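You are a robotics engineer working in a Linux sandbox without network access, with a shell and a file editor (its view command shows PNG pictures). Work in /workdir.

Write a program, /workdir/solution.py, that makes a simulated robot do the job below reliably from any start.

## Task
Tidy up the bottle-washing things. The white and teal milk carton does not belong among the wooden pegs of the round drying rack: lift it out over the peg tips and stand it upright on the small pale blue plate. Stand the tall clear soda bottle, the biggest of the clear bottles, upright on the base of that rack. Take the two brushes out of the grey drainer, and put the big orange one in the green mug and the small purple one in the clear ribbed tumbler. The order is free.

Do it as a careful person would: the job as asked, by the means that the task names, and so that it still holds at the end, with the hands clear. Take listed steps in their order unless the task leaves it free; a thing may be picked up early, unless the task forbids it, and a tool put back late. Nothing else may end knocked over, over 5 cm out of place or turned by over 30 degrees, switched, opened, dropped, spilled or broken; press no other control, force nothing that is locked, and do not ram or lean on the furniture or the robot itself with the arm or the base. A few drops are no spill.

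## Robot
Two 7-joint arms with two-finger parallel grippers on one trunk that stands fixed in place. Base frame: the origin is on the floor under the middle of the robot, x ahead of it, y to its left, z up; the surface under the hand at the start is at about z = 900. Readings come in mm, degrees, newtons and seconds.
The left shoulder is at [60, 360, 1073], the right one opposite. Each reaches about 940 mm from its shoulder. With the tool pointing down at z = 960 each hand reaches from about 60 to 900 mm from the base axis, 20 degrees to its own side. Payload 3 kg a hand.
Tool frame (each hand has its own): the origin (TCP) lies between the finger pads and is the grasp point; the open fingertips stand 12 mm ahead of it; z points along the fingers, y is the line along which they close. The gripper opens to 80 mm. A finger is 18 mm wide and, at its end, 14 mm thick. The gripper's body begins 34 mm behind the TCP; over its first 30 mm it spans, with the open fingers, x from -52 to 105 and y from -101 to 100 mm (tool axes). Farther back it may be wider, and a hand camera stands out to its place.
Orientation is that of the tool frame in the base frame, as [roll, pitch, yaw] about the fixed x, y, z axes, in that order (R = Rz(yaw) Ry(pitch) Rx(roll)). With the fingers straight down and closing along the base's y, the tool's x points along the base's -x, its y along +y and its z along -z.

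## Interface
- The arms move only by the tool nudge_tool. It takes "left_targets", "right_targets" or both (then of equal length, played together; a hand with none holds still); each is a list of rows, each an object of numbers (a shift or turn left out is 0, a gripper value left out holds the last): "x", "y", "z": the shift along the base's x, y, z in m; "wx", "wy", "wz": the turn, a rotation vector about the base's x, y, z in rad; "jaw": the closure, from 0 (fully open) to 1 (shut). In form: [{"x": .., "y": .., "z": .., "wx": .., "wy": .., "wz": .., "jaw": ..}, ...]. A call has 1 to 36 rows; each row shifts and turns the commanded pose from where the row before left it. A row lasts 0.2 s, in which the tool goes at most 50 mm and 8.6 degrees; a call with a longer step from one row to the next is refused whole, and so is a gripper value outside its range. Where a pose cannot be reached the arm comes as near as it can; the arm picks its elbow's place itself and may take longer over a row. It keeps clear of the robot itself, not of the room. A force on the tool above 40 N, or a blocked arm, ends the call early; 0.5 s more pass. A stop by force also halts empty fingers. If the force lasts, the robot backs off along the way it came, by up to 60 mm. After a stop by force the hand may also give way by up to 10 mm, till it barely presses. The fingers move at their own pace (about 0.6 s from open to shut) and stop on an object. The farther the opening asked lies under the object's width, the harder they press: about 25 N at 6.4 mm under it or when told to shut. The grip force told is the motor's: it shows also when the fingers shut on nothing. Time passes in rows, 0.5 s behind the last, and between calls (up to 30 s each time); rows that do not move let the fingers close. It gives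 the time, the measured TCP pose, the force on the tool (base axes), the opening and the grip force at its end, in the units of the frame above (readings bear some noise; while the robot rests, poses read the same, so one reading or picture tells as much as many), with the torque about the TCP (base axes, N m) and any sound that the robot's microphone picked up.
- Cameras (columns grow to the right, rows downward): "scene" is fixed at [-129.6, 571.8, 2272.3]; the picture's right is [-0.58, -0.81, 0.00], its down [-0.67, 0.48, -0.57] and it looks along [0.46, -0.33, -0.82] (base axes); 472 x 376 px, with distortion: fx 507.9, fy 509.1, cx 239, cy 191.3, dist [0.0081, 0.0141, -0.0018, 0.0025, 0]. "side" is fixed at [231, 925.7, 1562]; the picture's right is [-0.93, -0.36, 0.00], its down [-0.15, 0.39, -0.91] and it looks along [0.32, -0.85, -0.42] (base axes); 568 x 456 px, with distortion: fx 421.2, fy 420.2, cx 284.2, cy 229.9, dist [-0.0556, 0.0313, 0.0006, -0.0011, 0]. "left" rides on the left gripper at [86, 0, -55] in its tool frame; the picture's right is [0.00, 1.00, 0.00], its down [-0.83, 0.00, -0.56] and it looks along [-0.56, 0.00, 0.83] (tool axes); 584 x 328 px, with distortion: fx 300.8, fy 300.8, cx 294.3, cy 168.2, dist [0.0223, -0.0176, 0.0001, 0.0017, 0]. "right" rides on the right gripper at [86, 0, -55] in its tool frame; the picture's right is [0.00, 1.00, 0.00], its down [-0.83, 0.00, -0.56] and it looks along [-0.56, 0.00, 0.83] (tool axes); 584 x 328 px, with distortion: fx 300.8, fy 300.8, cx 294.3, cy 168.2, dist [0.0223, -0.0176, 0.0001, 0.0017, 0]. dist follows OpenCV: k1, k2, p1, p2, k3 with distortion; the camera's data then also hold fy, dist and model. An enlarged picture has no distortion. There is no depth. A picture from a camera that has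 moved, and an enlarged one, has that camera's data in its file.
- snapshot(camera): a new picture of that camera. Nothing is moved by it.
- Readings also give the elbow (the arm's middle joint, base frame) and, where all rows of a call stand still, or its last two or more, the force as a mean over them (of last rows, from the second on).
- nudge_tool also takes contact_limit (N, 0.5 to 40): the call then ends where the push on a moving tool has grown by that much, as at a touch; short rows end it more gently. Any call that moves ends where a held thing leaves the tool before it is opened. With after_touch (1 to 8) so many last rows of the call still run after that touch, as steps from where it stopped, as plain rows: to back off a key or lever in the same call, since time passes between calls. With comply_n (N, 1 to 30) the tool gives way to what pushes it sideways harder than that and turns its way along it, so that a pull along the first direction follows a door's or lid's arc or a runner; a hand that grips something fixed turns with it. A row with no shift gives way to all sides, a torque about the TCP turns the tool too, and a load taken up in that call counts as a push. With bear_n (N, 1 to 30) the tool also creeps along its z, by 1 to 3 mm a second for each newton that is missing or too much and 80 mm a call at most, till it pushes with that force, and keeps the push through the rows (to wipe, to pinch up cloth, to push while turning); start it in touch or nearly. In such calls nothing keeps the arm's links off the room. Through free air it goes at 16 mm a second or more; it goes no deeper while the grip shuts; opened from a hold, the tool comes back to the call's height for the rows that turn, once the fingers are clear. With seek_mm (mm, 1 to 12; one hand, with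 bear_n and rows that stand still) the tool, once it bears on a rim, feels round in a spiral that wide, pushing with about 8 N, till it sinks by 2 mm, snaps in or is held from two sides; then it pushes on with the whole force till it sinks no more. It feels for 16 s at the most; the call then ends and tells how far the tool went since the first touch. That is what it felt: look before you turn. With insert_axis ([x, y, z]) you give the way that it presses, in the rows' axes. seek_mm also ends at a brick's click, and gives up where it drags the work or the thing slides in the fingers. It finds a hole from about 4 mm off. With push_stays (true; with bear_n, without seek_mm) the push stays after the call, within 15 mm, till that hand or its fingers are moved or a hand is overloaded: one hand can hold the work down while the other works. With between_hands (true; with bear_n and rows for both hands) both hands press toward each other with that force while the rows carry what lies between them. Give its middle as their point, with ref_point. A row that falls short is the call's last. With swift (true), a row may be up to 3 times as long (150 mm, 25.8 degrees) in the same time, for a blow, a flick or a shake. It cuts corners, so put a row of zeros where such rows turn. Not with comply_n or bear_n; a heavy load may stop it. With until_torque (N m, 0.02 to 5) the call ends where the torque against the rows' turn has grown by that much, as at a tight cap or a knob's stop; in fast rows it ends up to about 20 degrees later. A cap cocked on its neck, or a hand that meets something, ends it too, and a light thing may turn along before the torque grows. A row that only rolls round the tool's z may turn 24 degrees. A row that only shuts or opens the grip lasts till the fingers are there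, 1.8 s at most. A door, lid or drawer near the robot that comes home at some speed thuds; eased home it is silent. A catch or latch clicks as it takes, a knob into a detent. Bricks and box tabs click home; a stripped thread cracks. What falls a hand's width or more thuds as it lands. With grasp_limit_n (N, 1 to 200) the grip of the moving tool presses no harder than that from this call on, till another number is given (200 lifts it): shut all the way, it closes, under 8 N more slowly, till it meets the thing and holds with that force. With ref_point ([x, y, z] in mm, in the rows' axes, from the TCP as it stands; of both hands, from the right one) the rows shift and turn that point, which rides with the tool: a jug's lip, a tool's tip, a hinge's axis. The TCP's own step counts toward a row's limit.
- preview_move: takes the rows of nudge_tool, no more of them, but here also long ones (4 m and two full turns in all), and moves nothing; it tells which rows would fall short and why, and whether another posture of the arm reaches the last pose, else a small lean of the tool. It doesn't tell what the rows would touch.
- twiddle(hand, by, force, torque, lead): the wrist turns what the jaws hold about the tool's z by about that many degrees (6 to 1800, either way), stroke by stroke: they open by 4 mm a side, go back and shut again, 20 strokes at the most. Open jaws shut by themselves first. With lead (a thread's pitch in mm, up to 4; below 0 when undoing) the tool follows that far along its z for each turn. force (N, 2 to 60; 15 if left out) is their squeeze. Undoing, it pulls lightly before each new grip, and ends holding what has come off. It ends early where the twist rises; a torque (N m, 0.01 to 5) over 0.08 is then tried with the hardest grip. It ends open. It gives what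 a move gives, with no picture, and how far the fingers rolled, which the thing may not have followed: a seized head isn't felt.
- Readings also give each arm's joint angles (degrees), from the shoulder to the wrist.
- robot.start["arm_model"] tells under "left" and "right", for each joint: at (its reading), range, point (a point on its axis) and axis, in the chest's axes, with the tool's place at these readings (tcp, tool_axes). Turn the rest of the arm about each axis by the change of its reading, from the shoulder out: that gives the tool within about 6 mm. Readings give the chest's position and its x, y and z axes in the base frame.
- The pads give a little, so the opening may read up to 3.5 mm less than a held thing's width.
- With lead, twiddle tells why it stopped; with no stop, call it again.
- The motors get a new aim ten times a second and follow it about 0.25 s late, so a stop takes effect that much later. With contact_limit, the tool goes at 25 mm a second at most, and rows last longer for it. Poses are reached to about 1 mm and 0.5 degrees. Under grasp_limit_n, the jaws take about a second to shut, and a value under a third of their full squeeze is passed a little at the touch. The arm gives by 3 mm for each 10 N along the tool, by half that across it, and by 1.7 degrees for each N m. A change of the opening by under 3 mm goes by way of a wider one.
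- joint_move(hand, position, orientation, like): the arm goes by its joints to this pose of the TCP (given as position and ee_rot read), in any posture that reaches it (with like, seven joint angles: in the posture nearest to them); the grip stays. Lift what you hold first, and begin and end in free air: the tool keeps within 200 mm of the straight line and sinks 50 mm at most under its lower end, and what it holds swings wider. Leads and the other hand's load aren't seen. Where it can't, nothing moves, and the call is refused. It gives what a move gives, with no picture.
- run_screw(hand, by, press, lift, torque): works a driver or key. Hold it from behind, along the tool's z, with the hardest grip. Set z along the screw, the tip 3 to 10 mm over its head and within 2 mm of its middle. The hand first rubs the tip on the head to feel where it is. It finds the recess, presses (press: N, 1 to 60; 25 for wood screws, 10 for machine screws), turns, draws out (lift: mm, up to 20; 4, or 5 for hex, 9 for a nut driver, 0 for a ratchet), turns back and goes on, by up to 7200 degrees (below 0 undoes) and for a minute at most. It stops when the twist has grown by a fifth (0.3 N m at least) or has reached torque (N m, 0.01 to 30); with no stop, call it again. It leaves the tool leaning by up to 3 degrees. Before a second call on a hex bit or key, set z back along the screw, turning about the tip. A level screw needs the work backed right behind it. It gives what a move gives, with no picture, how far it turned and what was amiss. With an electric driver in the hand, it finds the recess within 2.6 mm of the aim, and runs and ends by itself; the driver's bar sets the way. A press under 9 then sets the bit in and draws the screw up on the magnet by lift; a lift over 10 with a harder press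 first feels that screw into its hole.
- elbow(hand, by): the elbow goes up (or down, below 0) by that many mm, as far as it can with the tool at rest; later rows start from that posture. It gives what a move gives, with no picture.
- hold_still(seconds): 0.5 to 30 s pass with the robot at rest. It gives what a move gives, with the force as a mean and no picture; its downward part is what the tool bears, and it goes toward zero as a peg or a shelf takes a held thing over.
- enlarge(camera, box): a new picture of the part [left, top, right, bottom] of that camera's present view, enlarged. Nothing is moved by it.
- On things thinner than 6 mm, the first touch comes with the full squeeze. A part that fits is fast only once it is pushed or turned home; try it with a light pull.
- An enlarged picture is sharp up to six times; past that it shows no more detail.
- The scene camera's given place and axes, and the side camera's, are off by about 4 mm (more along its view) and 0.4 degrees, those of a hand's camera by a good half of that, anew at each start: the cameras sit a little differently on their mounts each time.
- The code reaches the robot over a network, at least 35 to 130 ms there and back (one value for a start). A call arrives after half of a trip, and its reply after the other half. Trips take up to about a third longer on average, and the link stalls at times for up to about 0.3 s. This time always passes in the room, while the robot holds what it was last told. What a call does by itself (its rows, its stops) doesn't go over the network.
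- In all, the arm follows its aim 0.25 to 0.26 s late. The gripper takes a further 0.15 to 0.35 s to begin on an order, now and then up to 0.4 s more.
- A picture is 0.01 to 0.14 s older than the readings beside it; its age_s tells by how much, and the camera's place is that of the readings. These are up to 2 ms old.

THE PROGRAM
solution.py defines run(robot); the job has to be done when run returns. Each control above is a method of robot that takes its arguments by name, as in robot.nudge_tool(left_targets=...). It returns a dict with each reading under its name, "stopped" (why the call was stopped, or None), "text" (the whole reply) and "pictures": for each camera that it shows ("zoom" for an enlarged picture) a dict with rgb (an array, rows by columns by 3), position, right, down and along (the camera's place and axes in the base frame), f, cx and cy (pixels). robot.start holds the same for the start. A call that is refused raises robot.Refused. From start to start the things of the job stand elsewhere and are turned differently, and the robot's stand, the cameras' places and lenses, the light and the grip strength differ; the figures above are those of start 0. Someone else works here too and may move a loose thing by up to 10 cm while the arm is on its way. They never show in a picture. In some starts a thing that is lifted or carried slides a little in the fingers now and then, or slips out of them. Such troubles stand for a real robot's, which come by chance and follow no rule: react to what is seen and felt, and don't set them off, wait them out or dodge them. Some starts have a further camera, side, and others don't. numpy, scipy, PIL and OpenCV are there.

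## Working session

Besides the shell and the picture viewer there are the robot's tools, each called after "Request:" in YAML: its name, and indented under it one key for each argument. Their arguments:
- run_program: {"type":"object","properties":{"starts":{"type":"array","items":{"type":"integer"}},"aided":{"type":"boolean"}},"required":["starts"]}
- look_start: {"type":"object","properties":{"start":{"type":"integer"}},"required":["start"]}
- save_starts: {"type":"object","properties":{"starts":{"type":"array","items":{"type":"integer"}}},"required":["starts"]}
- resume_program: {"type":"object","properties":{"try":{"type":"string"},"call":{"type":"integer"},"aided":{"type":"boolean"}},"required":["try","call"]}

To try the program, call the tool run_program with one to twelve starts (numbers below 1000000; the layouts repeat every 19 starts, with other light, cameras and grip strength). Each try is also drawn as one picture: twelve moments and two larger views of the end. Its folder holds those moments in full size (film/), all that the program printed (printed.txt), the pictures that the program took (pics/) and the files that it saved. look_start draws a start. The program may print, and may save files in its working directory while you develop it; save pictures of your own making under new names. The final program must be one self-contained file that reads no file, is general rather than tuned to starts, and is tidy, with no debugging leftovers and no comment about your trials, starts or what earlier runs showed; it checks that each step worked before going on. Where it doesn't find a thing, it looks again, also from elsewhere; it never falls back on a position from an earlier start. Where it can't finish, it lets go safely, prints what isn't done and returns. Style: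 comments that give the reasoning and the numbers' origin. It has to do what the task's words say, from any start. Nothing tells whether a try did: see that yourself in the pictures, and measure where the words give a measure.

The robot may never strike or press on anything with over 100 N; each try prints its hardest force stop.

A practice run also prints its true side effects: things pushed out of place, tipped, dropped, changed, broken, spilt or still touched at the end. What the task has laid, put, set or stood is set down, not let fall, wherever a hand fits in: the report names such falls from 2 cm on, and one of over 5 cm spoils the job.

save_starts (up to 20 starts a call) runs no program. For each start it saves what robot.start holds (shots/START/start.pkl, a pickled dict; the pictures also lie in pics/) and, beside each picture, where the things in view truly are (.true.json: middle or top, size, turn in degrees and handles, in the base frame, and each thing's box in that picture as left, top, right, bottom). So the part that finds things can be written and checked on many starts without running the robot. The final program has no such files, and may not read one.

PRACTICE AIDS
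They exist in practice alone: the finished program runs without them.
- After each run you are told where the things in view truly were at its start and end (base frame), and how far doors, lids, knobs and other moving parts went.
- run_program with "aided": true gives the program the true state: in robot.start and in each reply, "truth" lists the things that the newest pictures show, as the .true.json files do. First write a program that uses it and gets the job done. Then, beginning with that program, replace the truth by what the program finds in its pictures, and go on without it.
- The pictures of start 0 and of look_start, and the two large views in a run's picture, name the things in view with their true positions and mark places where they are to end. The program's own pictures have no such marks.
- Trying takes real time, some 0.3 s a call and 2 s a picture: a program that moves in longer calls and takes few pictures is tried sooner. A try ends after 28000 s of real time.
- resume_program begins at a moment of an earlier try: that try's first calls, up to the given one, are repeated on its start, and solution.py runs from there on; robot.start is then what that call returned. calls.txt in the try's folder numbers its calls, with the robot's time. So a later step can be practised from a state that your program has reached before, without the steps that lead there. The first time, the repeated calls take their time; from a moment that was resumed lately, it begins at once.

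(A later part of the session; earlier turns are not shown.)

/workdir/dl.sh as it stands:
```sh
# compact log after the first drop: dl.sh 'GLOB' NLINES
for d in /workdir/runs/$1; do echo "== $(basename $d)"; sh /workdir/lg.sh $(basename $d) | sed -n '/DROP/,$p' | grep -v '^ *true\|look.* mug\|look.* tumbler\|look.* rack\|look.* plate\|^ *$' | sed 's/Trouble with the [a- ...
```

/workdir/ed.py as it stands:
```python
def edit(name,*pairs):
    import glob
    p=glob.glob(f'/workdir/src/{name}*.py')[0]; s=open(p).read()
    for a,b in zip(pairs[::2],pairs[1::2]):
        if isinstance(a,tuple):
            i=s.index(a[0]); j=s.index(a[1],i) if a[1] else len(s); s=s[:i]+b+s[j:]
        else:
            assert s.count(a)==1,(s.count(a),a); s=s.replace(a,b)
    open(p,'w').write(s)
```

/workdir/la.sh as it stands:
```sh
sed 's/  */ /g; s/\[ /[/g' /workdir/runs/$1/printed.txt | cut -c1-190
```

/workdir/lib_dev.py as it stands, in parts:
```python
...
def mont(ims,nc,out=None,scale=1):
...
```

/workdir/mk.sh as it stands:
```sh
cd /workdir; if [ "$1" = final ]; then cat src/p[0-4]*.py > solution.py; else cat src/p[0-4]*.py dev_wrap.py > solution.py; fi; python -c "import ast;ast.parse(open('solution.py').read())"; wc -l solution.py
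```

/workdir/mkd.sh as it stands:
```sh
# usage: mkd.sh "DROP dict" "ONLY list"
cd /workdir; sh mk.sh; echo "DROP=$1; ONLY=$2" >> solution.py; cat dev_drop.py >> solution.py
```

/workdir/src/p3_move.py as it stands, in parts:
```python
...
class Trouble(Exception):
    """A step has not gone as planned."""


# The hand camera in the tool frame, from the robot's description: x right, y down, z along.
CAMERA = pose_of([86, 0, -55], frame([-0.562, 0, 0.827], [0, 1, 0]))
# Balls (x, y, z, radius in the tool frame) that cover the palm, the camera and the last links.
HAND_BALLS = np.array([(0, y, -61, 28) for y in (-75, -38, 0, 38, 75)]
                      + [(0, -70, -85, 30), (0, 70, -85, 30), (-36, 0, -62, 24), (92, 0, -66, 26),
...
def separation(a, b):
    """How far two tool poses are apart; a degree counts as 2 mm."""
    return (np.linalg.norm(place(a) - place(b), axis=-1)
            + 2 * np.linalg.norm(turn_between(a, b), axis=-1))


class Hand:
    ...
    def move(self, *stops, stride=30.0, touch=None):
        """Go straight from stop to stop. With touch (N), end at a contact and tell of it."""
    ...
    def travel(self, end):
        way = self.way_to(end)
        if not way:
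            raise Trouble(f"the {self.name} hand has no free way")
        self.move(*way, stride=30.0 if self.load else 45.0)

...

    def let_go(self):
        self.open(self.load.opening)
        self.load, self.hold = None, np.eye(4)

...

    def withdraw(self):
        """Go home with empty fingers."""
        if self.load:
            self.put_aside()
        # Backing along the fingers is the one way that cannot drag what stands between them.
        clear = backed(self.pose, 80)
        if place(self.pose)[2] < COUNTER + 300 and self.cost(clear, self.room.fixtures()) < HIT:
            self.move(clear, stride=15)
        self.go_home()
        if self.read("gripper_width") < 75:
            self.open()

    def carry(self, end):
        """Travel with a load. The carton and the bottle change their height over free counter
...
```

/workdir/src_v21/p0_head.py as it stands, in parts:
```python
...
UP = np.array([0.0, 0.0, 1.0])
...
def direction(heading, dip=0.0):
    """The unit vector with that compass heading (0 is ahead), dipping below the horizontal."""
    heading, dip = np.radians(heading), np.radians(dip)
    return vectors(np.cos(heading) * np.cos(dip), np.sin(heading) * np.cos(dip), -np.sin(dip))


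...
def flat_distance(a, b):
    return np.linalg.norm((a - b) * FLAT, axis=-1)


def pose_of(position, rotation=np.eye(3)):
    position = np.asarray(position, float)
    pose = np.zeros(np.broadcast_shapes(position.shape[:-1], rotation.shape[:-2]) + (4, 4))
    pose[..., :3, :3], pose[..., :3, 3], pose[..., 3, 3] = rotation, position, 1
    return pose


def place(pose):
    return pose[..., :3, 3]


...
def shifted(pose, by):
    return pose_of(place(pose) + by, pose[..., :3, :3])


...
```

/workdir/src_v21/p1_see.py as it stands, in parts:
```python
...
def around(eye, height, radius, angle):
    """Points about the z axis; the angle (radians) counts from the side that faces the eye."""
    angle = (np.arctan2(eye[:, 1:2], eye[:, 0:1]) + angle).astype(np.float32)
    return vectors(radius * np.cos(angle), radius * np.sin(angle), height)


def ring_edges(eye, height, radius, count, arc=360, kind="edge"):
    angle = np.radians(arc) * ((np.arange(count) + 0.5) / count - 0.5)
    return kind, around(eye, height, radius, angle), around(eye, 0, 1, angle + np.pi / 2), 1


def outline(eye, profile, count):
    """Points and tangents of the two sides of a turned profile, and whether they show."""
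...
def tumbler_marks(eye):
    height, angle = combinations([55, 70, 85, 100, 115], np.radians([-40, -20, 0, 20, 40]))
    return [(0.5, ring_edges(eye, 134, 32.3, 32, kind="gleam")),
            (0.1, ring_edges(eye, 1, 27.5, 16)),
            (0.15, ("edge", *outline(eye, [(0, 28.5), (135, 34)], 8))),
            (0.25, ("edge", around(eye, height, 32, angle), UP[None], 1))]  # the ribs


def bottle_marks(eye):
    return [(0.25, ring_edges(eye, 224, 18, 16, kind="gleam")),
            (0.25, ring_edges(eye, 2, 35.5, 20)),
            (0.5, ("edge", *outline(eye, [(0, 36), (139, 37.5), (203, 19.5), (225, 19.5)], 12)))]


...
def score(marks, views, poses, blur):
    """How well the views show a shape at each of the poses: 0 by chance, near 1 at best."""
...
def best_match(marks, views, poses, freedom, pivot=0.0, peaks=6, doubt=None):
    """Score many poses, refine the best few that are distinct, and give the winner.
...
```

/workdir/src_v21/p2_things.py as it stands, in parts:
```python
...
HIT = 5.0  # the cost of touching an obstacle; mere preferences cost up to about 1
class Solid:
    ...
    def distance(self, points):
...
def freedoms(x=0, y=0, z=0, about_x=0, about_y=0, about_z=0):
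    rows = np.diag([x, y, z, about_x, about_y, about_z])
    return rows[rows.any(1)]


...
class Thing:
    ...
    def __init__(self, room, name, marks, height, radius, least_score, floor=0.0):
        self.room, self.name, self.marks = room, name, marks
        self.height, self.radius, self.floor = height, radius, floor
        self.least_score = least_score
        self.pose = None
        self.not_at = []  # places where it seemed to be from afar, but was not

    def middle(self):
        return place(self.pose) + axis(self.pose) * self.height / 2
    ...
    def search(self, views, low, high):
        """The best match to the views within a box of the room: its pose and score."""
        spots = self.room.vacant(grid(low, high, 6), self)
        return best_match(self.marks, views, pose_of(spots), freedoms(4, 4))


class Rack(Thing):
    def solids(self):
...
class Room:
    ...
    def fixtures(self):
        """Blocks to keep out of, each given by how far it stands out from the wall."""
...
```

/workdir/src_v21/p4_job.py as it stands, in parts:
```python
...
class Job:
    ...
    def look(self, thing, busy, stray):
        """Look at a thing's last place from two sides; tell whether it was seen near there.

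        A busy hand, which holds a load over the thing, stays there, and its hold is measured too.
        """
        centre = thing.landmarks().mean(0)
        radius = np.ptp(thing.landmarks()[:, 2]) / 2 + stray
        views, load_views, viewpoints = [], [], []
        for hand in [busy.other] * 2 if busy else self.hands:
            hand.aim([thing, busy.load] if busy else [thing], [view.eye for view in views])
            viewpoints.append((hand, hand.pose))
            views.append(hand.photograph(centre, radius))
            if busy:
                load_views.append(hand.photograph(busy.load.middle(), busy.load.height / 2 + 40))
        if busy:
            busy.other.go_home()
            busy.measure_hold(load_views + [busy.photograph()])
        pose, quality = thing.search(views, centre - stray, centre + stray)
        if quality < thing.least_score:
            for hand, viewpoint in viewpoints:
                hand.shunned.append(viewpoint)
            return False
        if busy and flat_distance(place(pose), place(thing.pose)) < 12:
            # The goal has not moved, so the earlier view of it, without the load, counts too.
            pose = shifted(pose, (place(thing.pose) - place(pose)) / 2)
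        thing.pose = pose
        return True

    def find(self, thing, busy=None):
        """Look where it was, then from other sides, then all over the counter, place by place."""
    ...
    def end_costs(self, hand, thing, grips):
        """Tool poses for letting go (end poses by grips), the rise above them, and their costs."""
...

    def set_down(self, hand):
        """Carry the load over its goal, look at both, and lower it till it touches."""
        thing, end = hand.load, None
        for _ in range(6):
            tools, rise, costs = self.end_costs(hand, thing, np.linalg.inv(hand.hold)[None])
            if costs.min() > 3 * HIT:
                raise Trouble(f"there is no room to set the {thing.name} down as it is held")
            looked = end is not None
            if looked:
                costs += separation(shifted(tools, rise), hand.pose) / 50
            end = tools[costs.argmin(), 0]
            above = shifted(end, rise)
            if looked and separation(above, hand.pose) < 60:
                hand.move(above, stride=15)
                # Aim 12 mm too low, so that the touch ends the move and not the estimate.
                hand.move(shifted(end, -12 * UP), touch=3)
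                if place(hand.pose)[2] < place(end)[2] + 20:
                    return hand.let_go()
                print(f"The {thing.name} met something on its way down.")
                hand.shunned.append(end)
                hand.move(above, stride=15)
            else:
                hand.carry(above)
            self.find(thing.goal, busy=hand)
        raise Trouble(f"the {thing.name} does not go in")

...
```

```bash
cd /workdir && python - <<'E'
from ed import edit
edit('p1',('''    return [(0.5, ring_edges(eye, 134''','''

def bottle_marks'''),'''    return [(0.55, ring_edges(eye, 134, 32.3, 32, kind="gleam")),
            (0.15, ring_edges(eye, 1, 27.5, 16)),
            (0.15, ("edge", *outline(eye, [(0, 28.5), (135, 34)], 8))),
            (-0.2, ("edge", *outline(eye, [(30, 38), (135, 42)], 8))),
            (0.2, ("edge", around(eye, height, 32, angle), UP[None], 1))]  # the ribs
''')
edit('p2',
'''        self.not_at = []  # places where it seemed to be from afar, but was not
''','''        self.not_at = []  # places where it seemed to be from afar, but was not
        self.sighting = np.zeros(3), 0.0  # the place and score of the last look's best match
''',
'''        return best_match(self.marks, views, pose_of(spots), freedoms(4, 4))


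class Rack''','''        return best_match(self.marks, views, pose_of(spots), freedoms(4, 4), doubt=self.doubt)

    def doubt(self, poses):
        """A match where the kitchen's other things stand is likelier to be one of them."""
        return 0.07 * np.any([solid.distance(place(poses) + 10 * UP) < 0
                              for solid in self.room.fixtures() if solid.weight >= 0.1], 0)

    def convinces(self, pose, quality):
        """Whether a look has shown it. A half hidden thing scores low, but then a match in the
        same place as the look before had is no chance one, and takes over part of its score."""
        if flat_distance(place(pose), self.sighting[0]) < 12:
            quality += 0.3 * self.sighting[1]
        self.sighting = place(pose), quality
        return quality >= self.least_score


class Rack''')
edit('p3',
'''    """A step has not gone as planned."""

''','''    """A step has not gone as planned."""


class NoWay(Trouble):
    """A hand has no free way to where it should go, and has stayed where it was."""

''',
'raise Trouble(f"the {self.name} hand has no free way")','raise NoWay(f"the {self.name} hand has no free way")',
'''    def let_go(self):''','''    def settle(self):
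        """The plate's well is hardly wider than the carton's diagonal. A small circle at the
        first touch eases a corner off the well's slope, so that the carton can sink on."""
        for radius in (5, 3):
            start = self.pose
            self.move(*shifted(start, direction(range(0, 361, 45)) * radius), start, stride=3)
            self.move(shifted(start, -8 * UP), stride=2, touch=3)

    def let_go(self):''')
edit('p4',
'''        if quality < thing.least_score:
            for hand, viewpoint''','''        if pose is None or not thing.convinces(pose, quality):
            for hand, viewpoint''',
('''    def set_down(self, hand):''','''    def withdraw(self):'''),
'''    def lower(self, hand, above, end):
        """Lower the load till it touches, and let go if that is where it should end."""
        hand.move(above, stride=15)
        # Aim 12 mm too low, so that the touch ends the move and not the estimate.
        hand.move(shifted(end, -12 * UP), touch=3)
        if place(hand.pose)[2] > place(end)[2] + 20:
            print(f"The {hand.load.name} met something on its way down.")
            hand.shunned.append(end)
            hand.move(above, stride=15)
            return
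        if hand.load is self.room.carton:
            hand.settle()
        hand.let_go()

    def set_down(self, hand):
        """Carry the load over its goal, look at both, correct the aim and put it in."""
        thing, looked = hand.load, False
        for _ in range(7):
            tools, rise, costs = self.end_costs(hand, thing, np.linalg.inv(hand.hold)[None])
            if costs.min() > 3 * HIT:
                raise Trouble(f"there is no room to set the {thing.name} down as it is held")
            if looked:
                costs += separation(shifted(tools, rise), hand.pose) / 50
            end = tools[costs.argmin(), 0]
            above = shifted(end, rise)
            if looked and separation(above, hand.pose) < 60:
                self.lower(hand, above, end)
                if not hand.load:
                    return
            else:
                try:
                    hand.carry(above)
                except NoWay:
                    hand.shunned.append(end)
                    continue
            self.find(thing.goal, busy=hand)
            looked = True
        raise Trouble(f"the {thing.name} does not go in")

''')
E
sh mkd.sh "{}" "['milk carton']"
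```

```text
1578 solution.py
```

Request:
run_program:
  starts: [201,204,207,210,5,6]
  aided: true

```text
start 201: the program ran to its end; ended at 168 s after 105 calls; force stops 0; side effects: none; picture: runs/022_start201/film.png
truly, at the start (base frame, mm): milk carton middle [500.0, -200.0, 1017.0], turned -37.0 degrees; dessert plate middle [402.0, 158.0, 909.0], turned -76.0 degrees; soda bottle middle [263.0, -452.0, 1012.0], turned -47.0 degrees; bottle drying rack middle [500.0, -200.0, 1000.0], turned -90.0 degrees; bottle brush middle [784.0, 325.0, 1020.0], turned -90.0 degrees; green plastic mug middle [792.0, -87.0, 959.0], turned 90.0 degrees; teat brush middle [764.0, 340.0, 990.0], turned -90.0 degrees; ribbed tumbler middle [840.0, -23.0, 968.0], turned -90.0 degrees; dish soap bottle pump middle [817.0, 178.0, 1164.0], slid to -0.0 (shut 0.0, open 14.0)
truly, at the end (base frame, mm): milk carton middle [402.0, 161.0, 1000.0], turned 61.0 degrees; dessert plate middle [402.0, 161.0, 909.0], turned -74.0 degrees; soda bottle middle [263.0, -452.0, 1012.0], turned -47.0 degrees; bottle drying rack middle [500.0, -200.0, 1000.0], turned -90.0 degrees; bottle brush middle [784.0, 325.0, 1020.0], turned -90.0 degrees; green plastic mug middle [792.0, -87.0, 959.0], turned 90.0 degrees; teat brush middle [764.0, 340.0, 990.0], turned -90.0 degrees; ribbed tumbler middle [840.0, -23.0, 968.0], turned -90.0 degrees; blue baby bottle teat middle [580.0, -445.0, 1061.0], turned -90.0 degrees; pink baby bottle teat middle [575.0, -535.0, 1061.0], turned -90.0 degrees
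truly, parts that move: dish soap bottle pump slides from 0 (shut) to 14 (open) mm: -0 at the start, -0 to -0 on the way, -0 at the end; bottle warmer dial turns from 0 (shut) to 110 (open) degrees: 0 at the start, 0 to 0 on the way, 0 at the end; kitchen tap spout turns from 0 (shut) to 75 (open) degrees: 0 at the start, 0 to 0 on the way, 0 at the end

start 204: the program ran to its end; ended at 175 s after 106 calls; force stops 0; side effects: none; picture: runs/022_start204/film.png
truly, at the start (base frame, mm): milk carton middle [550.0, -150.0, 1017.0], turned -37.0 degrees; dessert plate middle [450.0, 139.0, 909.0], turned -13.0 degrees; soda bottle middle [429.0, -404.0, 1012.0], turned -23.0 degrees; bottle drying rack middle [550.0, -150.0, 1000.0], turned -90.0 degrees; bottle brush middle [834.0, 375.0, 1020.0], turned -90.0 degrees; green plastic mug middle [842.0, -38.0, 959.0], turned 90.0 degrees; teat brush middle [814.0, 390.0, 990.0], turned -90.0 degrees; ribbed tumbler middle [890.0, 27.0, 968.0], turned -90.0 degrees; dish soap bottle pump middle [867.0, 228.0, 1164.0], slid to -0.0 (shut 0.0, open 14.0); blue baby bottle teat middle [630.0, -395.0, 1061.0], turned -90.0 degrees
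truly, at the end (base frame, mm): milk carton middle [446.0, 139.0, 1000.0], turned 49.0 degrees; dessert plate middle [447.0, 138.0, 909.0], turned -6.0 degrees; soda bottle middle [429.0, -404.0, 1012.0], turned -23.0 degrees; bottle drying rack middle [550.0, -151.0, 1000.0], turned -90.0 degrees; bottle brush middle [834.0, 375.0, 1020.0], turned -90.0 degrees; green plastic mug middle [842.0, -38.0, 959.0], turned 90.0 degrees; teat brush middle [814.0, 390.0, 990.0], turned -90.0 degrees; ribbed tumbler middle [890.0, 27.0, 968.0], turned -90.0 degrees; pink baby bottle teat middle [625.0, -485.0, 1061.0], turned -90.0 degrees; blue baby bottle teat middle [630.0, -395.0, 1061.0], turned -90.0 degrees
truly, parts that move: dish soap bottle pump slides from 0 (shut) to 14 (open) mm: -0 at the start, -0 to -0 on the way, -0 at the end; bottle warmer dial turns from 0 (shut) to 110 (open) degrees: 0 at the start, 0 to 0 on the way, 0 at the end

start 207: the program ran to its end; ended at 170 s after 110 calls; force stops 0; side effects: none; picture: runs/022_start207/film.png
truly, at the start (base frame, mm): milk carton middle [500.0, -100.0, 1017.0], turned -37.0 degrees; dessert plate middle [411.0, 121.0, 909.0], turned -109.0 degrees; soda bottle middle [391.0, -300.0, 1012.0], turned 127.0 degrees; bottle drying rack middle [500.0, -100.0, 1000.0], turned -90.0 degrees; bottle brush middle [784.0, 425.0, 1020.0], turned -90.0 degrees; green plastic mug middle [792.0, 12.0, 959.0], turned 90.0 degrees; teat brush middle [764.0, 440.0, 990.0], turned -90.0 degrees; ribbed tumbler middle [684.0, 88.0, 968.0], turned -66.0 degrees; blue baby bottle teat middle [580.0, -345.0, 1061.0], turned -90.0 degrees; pink baby bottle teat middle [575.0, -435.0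, 1061.0], turned -90.0 degrees; blue baby bottle middle [580.0, -345.0, 975.0], turned -90.0 degrees
truly, at the end (base frame, mm): milk carton middle [407.0, 115.0, 1000.0], turned -41.0 degrees; dessert plate middle [408.0, 115.0, 909.0], turned -100.0 degrees; soda bottle middle [391.0, -300.0, 1012.0], turned 127.0 degrees; bottle drying rack middle [498.0, -103.0, 1000.0], turned -90.0 degrees; bottle brush middle [784.0, 425.0, 1020.0], turned -90.0 degrees; green plastic mug middle [792.0, 12.0, 959.0], turned 90.0 degrees; teat brush middle [764.0, 440.0, 990.0], turned -90.0 degrees; ribbed tumbler middle [684.0, 88.0, 968.0], turned -66.0 degrees; pink baby bottle teat middle [575.0, -435.0, 1061.0], turned -90.0 degrees; blue baby bottle teat middle [580.0, -345.0, 1061.0], turned -90.0 degrees; steam steriliser lid middle [684.0, -620.0, 1152.0], turned to -0.0 degrees (shut 0.0, open 88.0)
truly, parts that move: steam steriliser lid turns from 0 (shut) to 88 (open) degrees: -0 at the start, -0 to -0 on the way, -0 at the end; dish soap bottle pump slides from 0 (shut) to 14 (open) mm: -0 at the start, -0 to -0 on the way, -0 at the end; bottle warmer dial turns from 0 (shut) to 110 (open) degrees: 0 at the start, 0 to 0 on the way, 0 at the end

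start 210: the program ran to its end; ended at 171 s after 105 calls; force stops 0; side effects: none; picture: runs/022_start210/film.png
truly, at the start (base frame, mm): milk carton middle [500.0, -100.0, 1017.0], turned -37.0 degrees; dessert plate middle [414.0, 244.0, 909.0], turned -63.0 degrees; soda bottle middle [279.0, -314.0, 1012.0], turned 171.0 degrees; bottle drying rack middle [500.0, -100.0, 1000.0], turned -90.0 degrees; bottle brush middle [784.0, 425.0, 1020.0], turned -90.0 degrees; green plastic mug middle [792.0, 12.0, 959.0], turned 90.0 degrees; teat brush middle [764.0, 440.0, 990.0], turned -90.0 degrees; ribbed tumbler middle [683.0, 21.0, 968.0], turned 143.0 degrees; dish soap bottle pump middle [817.0, 278.0, 1164.0], slid to -0.0 (shut 0.0, open 14.0)
truly, at the end (base frame, mm): milk carton middle [411.0, 238.0, 1000.0], turned -19.0 degrees; dessert plate middle [410.0, 238.0, 909.0], turned -54.0 degrees; soda bottle middle [279.0, -314.0, 1012.0], turned 171.0 degrees; bottle drying rack middle [500.0, -99.0, 1000.0], turned -90.0 degrees; bottle brush middle [784.0, 425.0, 1020.0], turned -90.0 degrees; green plastic mug middle [792.0, 12.0, 959.0], turned 90.0 degrees; teat brush middle [764.0, 440.0, 990.0], turned -90.0 degrees; ribbed tumbler middle [683.0, 21.0, 968.0], turned 143.0 degrees; pink baby bottle teat middle [575.0, -435.0, 1061.0], turned -90.0 degrees; blue baby bottle teat middle [580.0, -345.0, 1061.0], turned -90.0 degrees; steam steriliser lid middle [684.0, -620.0, 1152.0], turned to -0.0 degrees (shut 0.0, open 88.0)
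truly, parts that move: dish soap bottle pump slides from 0 (shut) to 14 (open) mm: -0 at the start, -0 to -0 on the way, -0 at the end; steam steriliser lid turns from 0 (shut) to 88 (open) degrees: -0 at the start, -0 to -0 on the way, -0 at the end; bottle warmer dial turns from 0 (shut) to 110 (open) degrees: 0 at the start, 0 to 0 on the way, 0 at the end

start 5: the program ran to its end; ended at 173 s after 105 calls; force stops 0; side effects: none; picture: runs/022_start5/film.png
truly, at the start (base frame, mm): milk carton middle [500.0, -200.0, 1017.0], turned -37.0 degrees; dessert plate middle [413.0, 119.0, 909.0], turned -111.0 degrees; soda bottle middle [424.0, -562.0, 1012.0], turned -42.0 degrees; bottle drying rack middle [500.0, -200.0, 1000.0], turned -90.0 degrees; bottle brush middle [784.0, 325.0, 1020.0], turned -90.0 degrees; green plastic mug middle [792.0, -87.0, 959.0], turned 90.0 degrees; teat brush middle [764.0, 340.0, 990.0], turned -90.0 degrees; ribbed tumbler middle [696.0, 43.0, 968.0], turned 29.0 degrees; dish soap bottle pump middle [817.0, 178.0, 1164.0], slid to -0.0 (shut 0.0, open 14.0); blue baby bottle teat middle [580.0, -445.0, 1061.0], turned -90.0 degrees
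truly, at the end (base frame, mm): milk carton middle [409.0, 119.0, 1000.0], turned 49.0 degrees; dessert plate middle [410.0, 119.0, 909.0], turned -102.0 degrees; soda bottle middle [424.0, -562.0, 1012.0], turned -42.0 degrees; bottle drying rack middle [487.0, -198.0, 1000.0], turned -96.0 degrees; bottle brush middle [784.0, 325.0, 1020.0], turned -90.0 degrees; green plastic mug middle [792.0, -87.0, 959.0], turned 90.0 degrees; teat brush middle [764.0, 340.0, 990.0], turned -90.0 degrees; ribbed tumbler middle [696.0, 43.0, 968.0], turned 29.0 degrees; blue baby bottle teat middle [580.0, -445.0, 1061.0], turned -90.0 degrees; pink baby bottle teat middle [575.0, -535.0, 1061.0], turned -90.0 degrees
truly, parts that move: dish soap bottle pump slides from 0 (shut) to 14 (open) mm: -0 at the start, -0 to -0 on the way, -0 at the end; bottle warmer dial turns from 0 (shut) to 110 (open) degrees: 0 at the start, 0 to 0 on the way, 0 at the end

start 6: the program ran to its end; ended at 177 s after 106 calls; force stops 0; side effects: none; picture: runs/022_start6/film.png
truly, at the start (base frame, mm): milk carton middle [550.0, -150.0, 1017.0], turned -37.0 degrees; dessert plate middle [420.0, 156.0, 909.0], turned 74.0 degrees; soda bottle middle [385.0, -477.0, 1012.0], turned -127.0 degrees; bottle drying rack middle [550.0, -150.0, 1000.0], turned -90.0 degrees; bottle brush middle [834.0, 375.0, 1020.0], turned -90.0 degrees; green plastic mug middle [842.0, -38.0, 959.0], turned 90.0 degrees; teat brush middle [814.0, 390.0, 990.0], turned -90.0 degrees; ribbed tumbler middle [776.0, 90.0, 968.0], turned -47.0 degrees; blue baby bottle teat middle [630.0, -395.0, 1061.0], turned -90.0 degrees
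truly, at the end (base frame, mm): milk carton middle [421.0, 158.0, 1000.0], turned 51.0 degrees; dessert plate middle [421.0, 158.0, 909.0], turned 79.0 degrees; soda bottle middle [385.0, -477.0, 1012.0], turned -127.0 degrees; bottle drying rack middle [550.0, -148.0, 1000.0], turned -91.0 degrees; bottle brush middle [834.0, 375.0, 1020.0], turned -90.0 degrees; green plastic mug middle [842.0, -38.0, 959.0], turned 90.0 degrees; teat brush middle [814.0, 390.0, 990.0], turned -90.0 degrees; ribbed tumbler middle [776.0, 90.0, 968.0], turned -47.0 degrees; pink baby bottle teat middle [625.0, -485.0, 1061.0], turned -90.0 degrees; blue baby bottle teat middle [630.0, -395.0, 1061.0], turned -90.0 degrees
truly, parts that move: dish soap bottle pump slides from 0 (shut) to 14 (open) mm: -0 at the start, -0 to -0 on the way, -0 at the end; bottle warmer dial turns from 0 (shut) to 110 (open) degrees: 0 at the start, 0 to 0 on the way, 0 at the end
```

```bash
cd /workdir && for s in 201 204 207 210 5 6; do sh la.sh 022_start$s | grep -A14 'hold.*carton' | sed 's/ q \[.*//; s/ p[0-9]* h[-0-9]*//; s/ [0-9]* n [lr] t[0-9]*//; s/ w [0-9.]*//; s/.*before//; s/true milk carton/T/; s/foot shift.*//' | head -12 | tr '\n' '|'; echo; done
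```

```text
 err [2 3 0] tilt 0/1 after err [1 1 0] tilt 1/1 | look 12 plate 0.58 err [-2 10 0] tilt 0/0 0.2s | T [400 162 1036] 61 1| [398 157 1111] F [0 0 -11]| T [401 163 1007] 60 1| [398 158 1081] F [0 -1 -9]| [398 157 1081] F [0 0 -10]| [398 157 1080] F [0 -1 -10]| [397 158 1079] F [-1 0 -10]| [398 158 1079] F [0 0 -10]| T [402 161 1000] 61 0| [398 158 1079] F [0 0 0]|
 err [-1 -3 1] tilt 0/1 after err [0 -2 0] tilt 1/1 | look 12 plate 0.57 err [-1 1 0] tilt 0/0 0.2s | T [448 140 1037] 50 1| [441 130 1111] F [-1 0 -10]| T [448 139 1004] 50 1| [441 130 1079] F [2 0 -9]| [442 129 1079] F [-1 0 -10]| [441 130 1076] F [0 0 -9]| [441 130 1076] F [1 -1 -10]| [441 130 1076] F [0 -1 -8]| [441 130 1076] F [0 0 0]| [427 114 1153] F [0 0 0]|
 err [-2 1 0] tilt 0/0 after err [1 -2 -4] tilt 1/0 | look 12 plate 0.51 err [-4 -7 0] tilt 0/0 0.2s | T [408 115 1040] -40 1| [400 123 1114] F [0 0 -11]| T [408 117 1005] -40 1| [400 126 1079] F [0 1 -8]| true dessert plate [408 116 909] -103 0| [400 125 1079] F [-1 1 -11]| T [407 118 1001] -41 1| [399 126 1075] F [1 -1 -10]| [400 125 1075] F [0 -1 -10]| [400 125 1075] F [0 0 -10]|
 err [0 -2 0] tilt 0/2 after err [-1 0 -1] tilt 2/2 | look 12 plate 0.55 err [-2 -15 0] tilt 0/0 0.3s BAD| T [413 236 1036] -19 0| [405 238 1110] F [-1 0 -12]| T [412 236 1007] -19 0| [404 238 1080] F [-1 0 -11]| true dessert plate [411 239 909] -56 0| [404 238 1079] F [0 -1 -11]| [404 237 1077] F [1 0 -10]| [404 238 1077] F [1 0 -10]| [404 237 1076] F [1 0 -9]| T [412 240 1002] -20 2|
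 err [4 6 6] tilt 1/13 after err [-3 -2 -1] tilt 13/13 | look 12 plate 0.57 err [-4 2 0] tilt 0/0 0.3s | T [411 119 1038] 50 1| [399 104 1115] F [0 0 -12]| T [412 120 1004] 50 1| [400 104 1081] F [0 0 -10]| [399 104 1081] F [1 0 -9]| [399 104 1081] F [2 1 -10]| [399 104 1081] F [-1 0 -10]| [399 104 1078] F [0 0 -10]| [399 105 1078] F [0 0 0]| [375 75 1148] F [0 0 0]|
 err [2 0 1] tilt 0/1 after err [2 0 0] tilt 1/1 | look 12 plate 0.63 err [5 6 0] tilt 0/0 0.2s | T [421 158 1037] 51 1| [418 153 1111] F [0 -1 -11]| T [422 158 1005] 51 1| [419 153 1079] F [0 -1 -10]| true dessert plate [423 159 909] 76 0| [420 153 1079] F [0 0 -10]| [419 153 1077] F [1 0 -9]| [420 154 1077] F [1 0 -11]| [420 153 1076] F [1 0 -10]| [420 153 1076] F [0 0 -1]|
```

```bash
cd /workdir && sh la.sh 022_start5 | grep -A10 'confirm milk' | sed 's/ q \[[-0-9 ]*\]//' | cut -c1-100; cat runs/01[234589]_*/printed.txt runs/02[02]_*/printed.txt | python -c "
import sys,re,collections,numpy as np
D=collections.defaultdict(list); last={}; hold=None
V=lambda s:np.array(s.split(),float)[:2]
for l in sys.stdin:
    m=re.match(r' +hold \d+ ([a-z ]+) \d.*before err \[([^]]*)\].*after err \[([^]]*)\]',l)
    if m: hold=V(m[2]),V(m[3])
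    m=re.match(r' +look \d+ ([a-z ]+) (\d\.\d\d) err \[([^]]*)\]',l)
    if m:
        e=V(m[3])
        if hold and m[1] in last and abs(e).max()<40: D[m[1]].append((last[m[1]],e,*hold))
        if not hold: last[m[1]]=e
        hold=None
n=lambda e:np.percentile(np.linalg.norm(e,axis=1),[50,90,100]).round(1)
for k,v in D.items():
    a,b,h0,h=np.array(v).transpose(1,0,2); print(k,len(v),'free',n(a),'busy',n(b),'diff',n(a-b),'hold',n(h0),n(h)); print('    aim',*[(w,n(a*(1-w)+b*w-h).tolist()) for w in (0,.25,.5,1)])"
```

```text
 confirm milk carton 0.55 err [-8 0 0] tilt 0/0 -> err [-9 1 0] tilt 0/0
 45 n r t78 [475 -181 1160] p75 h-46 F [-1 0 0] w 74.3 
 46 n r t79 [474 -183 1150] p74 h-46 F [0 -1 0] w 74.3 
 47 n r t82 [484 -194 1091] p75 h-46 F [1 1 0] w 74.2 
 true milk carton [497 -203 1017] -37 0
 48 n r t84 [485 -193 1091] p75 h-46 F [0 1 0] w 63.8 
 true milk carton [486 -193 1213] -44 13
 true bottle drying rack [487 -198 1000] -96 0
 49 n r t88 [485 -194 1291] p75 h-46 F [0 0 -10] w 60.8 
 true milk carton [405 -44 1212] -46 13
 51 n r t93 [404 -43 1291] p75 h-46 F [-1 0 -10] w 60.0 
mug 45 free [2.8 3.8 6.3] busy [ 3.   6.4 10.3] diff [ 2.2  4.5 11.2] hold [ 9.2 14.  18.4] [ 2.2  6.5 27.2]
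    aim (0, [2.2, 5.8, 28.2]) (0.25, [2.3, 6.4, 25.6]) (0.5, [2.1, 6.5, 23.0]) (1, [2.2, 7.3, 18.1])
tumbler 46 free [2.8 5.  9.4] busy [ 3.1  6.2 10. ] diff [3.  7.2 8.2] hold [ 3.6  9.8 36.7] [2.2 4.7 8.2]
    aim (0, [3.0, 6.2, 7.3]) (0.25, [2.6, 5.2, 7.6]) (0.5, [2.5, 5.2, 8.5]) (1, [2.5, 6.6, 10.3])
plate 50 free [ 4.1  6.7 10. ] busy [ 5.4  9.  15.1] diff [ 5.9 10.1 11.7] hold [2.2 6.5 9.2] [2.  3.6 5.1]
    aim (0, [3.2, 5.2, 10.0]) (0.25, [3.2, 5.8, 8.5]) (0.5, [3.4, 6.5, 9.5]) (1, [6.1, 9.2, 15.0])
drying rack 39 free [2.2 4.1 5.8] busy [2.8 4.6 7.2] diff [3.2 5.7 9.5] hold [2.2 5.4 7.8] [2.2 4.2 8.6]
    aim (0, [2.0, 2.8, 8.9]) (0.25, [1.9, 2.9, 8.6]) (0.5, [2.1, 3.6, 8.5]) (1, [3.2, 5.7, 8.9])
```

```bash
cd /workdir && cat runs/01[4589]_*/printed.txt runs/02[02]_*/printed.txt | python -c "
import sys,re,collections,numpy as np
D=collections.defaultdict(list)
V=lambda s:np.array(s.split(),float)
for l in sys.stdin:
    m=re.match(r' +confirm ([a-z ]+) \d.* err \[([^]]*)\] tilt (\d+).*err \[([^]]*)\]',l)
    if m and int(m[3])<50: D[m[1]].append((V(m[2]),V(m[4])))
for k,v in D.items():
    a,b=np.array(v).transpose(1,0,2); print(k,len(v),a.mean(0).round(1),a.std(0).round(1),b.mean(0).round(1),b.std(0).round(1),abs(b).max(0))
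    if 'cart' in k: print(np.sort((b@[.6,.8,0]).round(1))[[0,1,2,-3,-2,-1]],np.sort((b@[.8,-.6,0]).round(1))[[0,1,2,-3,-2,-1]])"
python - <<'E'
from lib_dev import *
ims=[]
for s in (0,5,3,7):
    for h in ('left','right'): ims.append(start(s)['pictures'][h]['rgb'][228:])
mont(ims,2)
E
python - <<'E'
from ed import edit
edit('p4',('''        if busy and flat_distance(place(pose), place(thing.pose)) < 12:''','''        thing.pose = pose
        return True'''),
'''        if busy and flat_distance(place(pose), place(thing.pose)) < 8 + thing.radius / 8:
            # The goal has not moved, and the earlier view of it, with no load in the way, is truer.
            pose = shifted(pose, (place(thing.pose) - place(pose)) * 0.65)
''')
E
```

```text
orange brush 24 [13.9 -1.4 -1.8] [6.3 3.9 3. ] [12.8 -1.9 -1.8] [6.4 3.3 3. ] [37. 13.  7.]
purple brush 24 [ 0.  -0.9  2.4] [4.9 2.2 2.1] [-0.8 -0.5  2.4] [5.5 1.9 2.1] [11.  5.  5.]
milk carton 54 [-4.9  9.2 13.8] [12.  25.6 23.9] [-4.5  9.2 13.8] [12.  25.4 23.9] [ 68. 100.  59.]
[-37.  -30.8 -13.   53.8  54.2  71.6] [-79.6 -71.2 -68.2  13.   26.   34. ]
soda bottle 19 [-0.1 -0.8  0. ] [2.5 1.7 0. ] [-0.3 -0.8  0. ] [2.3 2.  0. ] [5. 4. 0.]
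```

View /workdir/v/m.png

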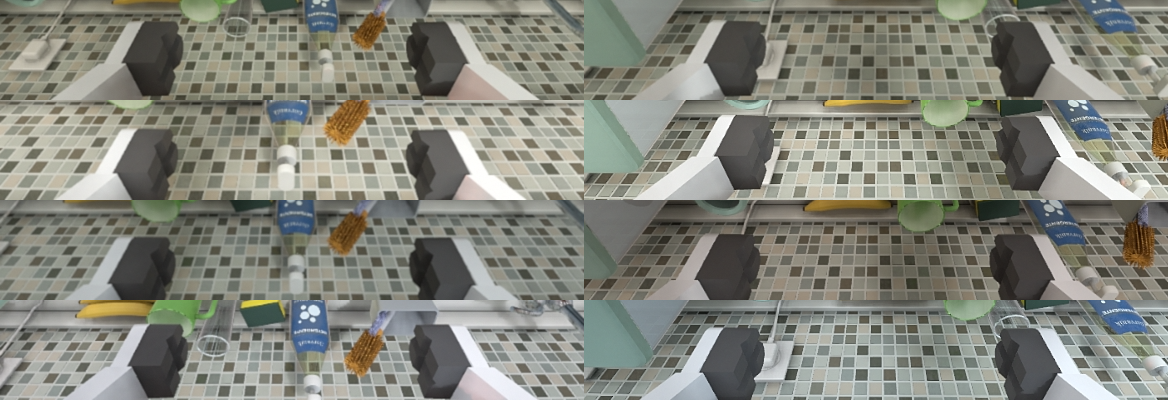

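```bash
cd /workdir && cat runs/01[234589]_*/printed.txt runs/022_*/printed.txt runs/020_start{0,11,14}/printed.txt | python -c "
import sys,re,collections,numpy as np
D=[];L=[]
V=lambda s:np.array(s.split(),float)
for l in sys.stdin:
    m=re.match(r' +confirm milk carton \d.* err \[([^]]*)\] tilt (\d+).*err \[([^]]*)\]',l)
    if m: D.append((V(m[1]),V(m[3])))
for b in np.array(D).transpose(1,0,2):
    print(len(b),b.mean(0).round(1),b.std(0).round(1),np.sort((b@[.6,.8,0]).round(1))[[0,1,2,-3,-2,-1]],np.sort((b@[.8,-.6,0]).round(1))[[0,1,2,-3,-2,-1]])"; grep -h 'true bottle drying rack' runs/01[2345]_*/printed.txt | head; grep -l 'true bottle drying rack' runs/01[2345]_*/printed.txt
```

```text
36 [-2.3  1.2 -0.2] [3.2 6.5 1.5] [-8.4 -7.4 -5.4  9.6  9.6 10.6] [-14.2 -13.  -12.2   3.4   3.4  13.8]
36 [-1.9  1.2 -0.2] [2.8 6.  1.5] [-9.  -5.2 -4.6 10.2 10.2 11. ] [-12.2 -12.  -11.4   2.4   2.6  13. ]
      true bottle drying rack [ 575 -196 1009] -114 6
      true bottle drying rack [ 572 -197 1000] -114 0
      true bottle drying rack [ 519 -141 1000] -96 0
      true bottle drying rack [ 589  -88 1000] -83 0
      true bottle drying rack [ 591  -79 1000] -82 0
      true bottle drying rack [ 593 -150 1000] -93 0
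      true bottle drying rack [ 553 -145 1000] -90 0
      true bottle drying rack [ 546 -149 1000] -92 0
runs/012_start13/printed.txt
runs/013_start12/printed.txt
runs/013_start16/printed.txt
runs/013_start9/printed.txt
runs/014_start27/printed.txt
runs/015_start102/printed.txt
```

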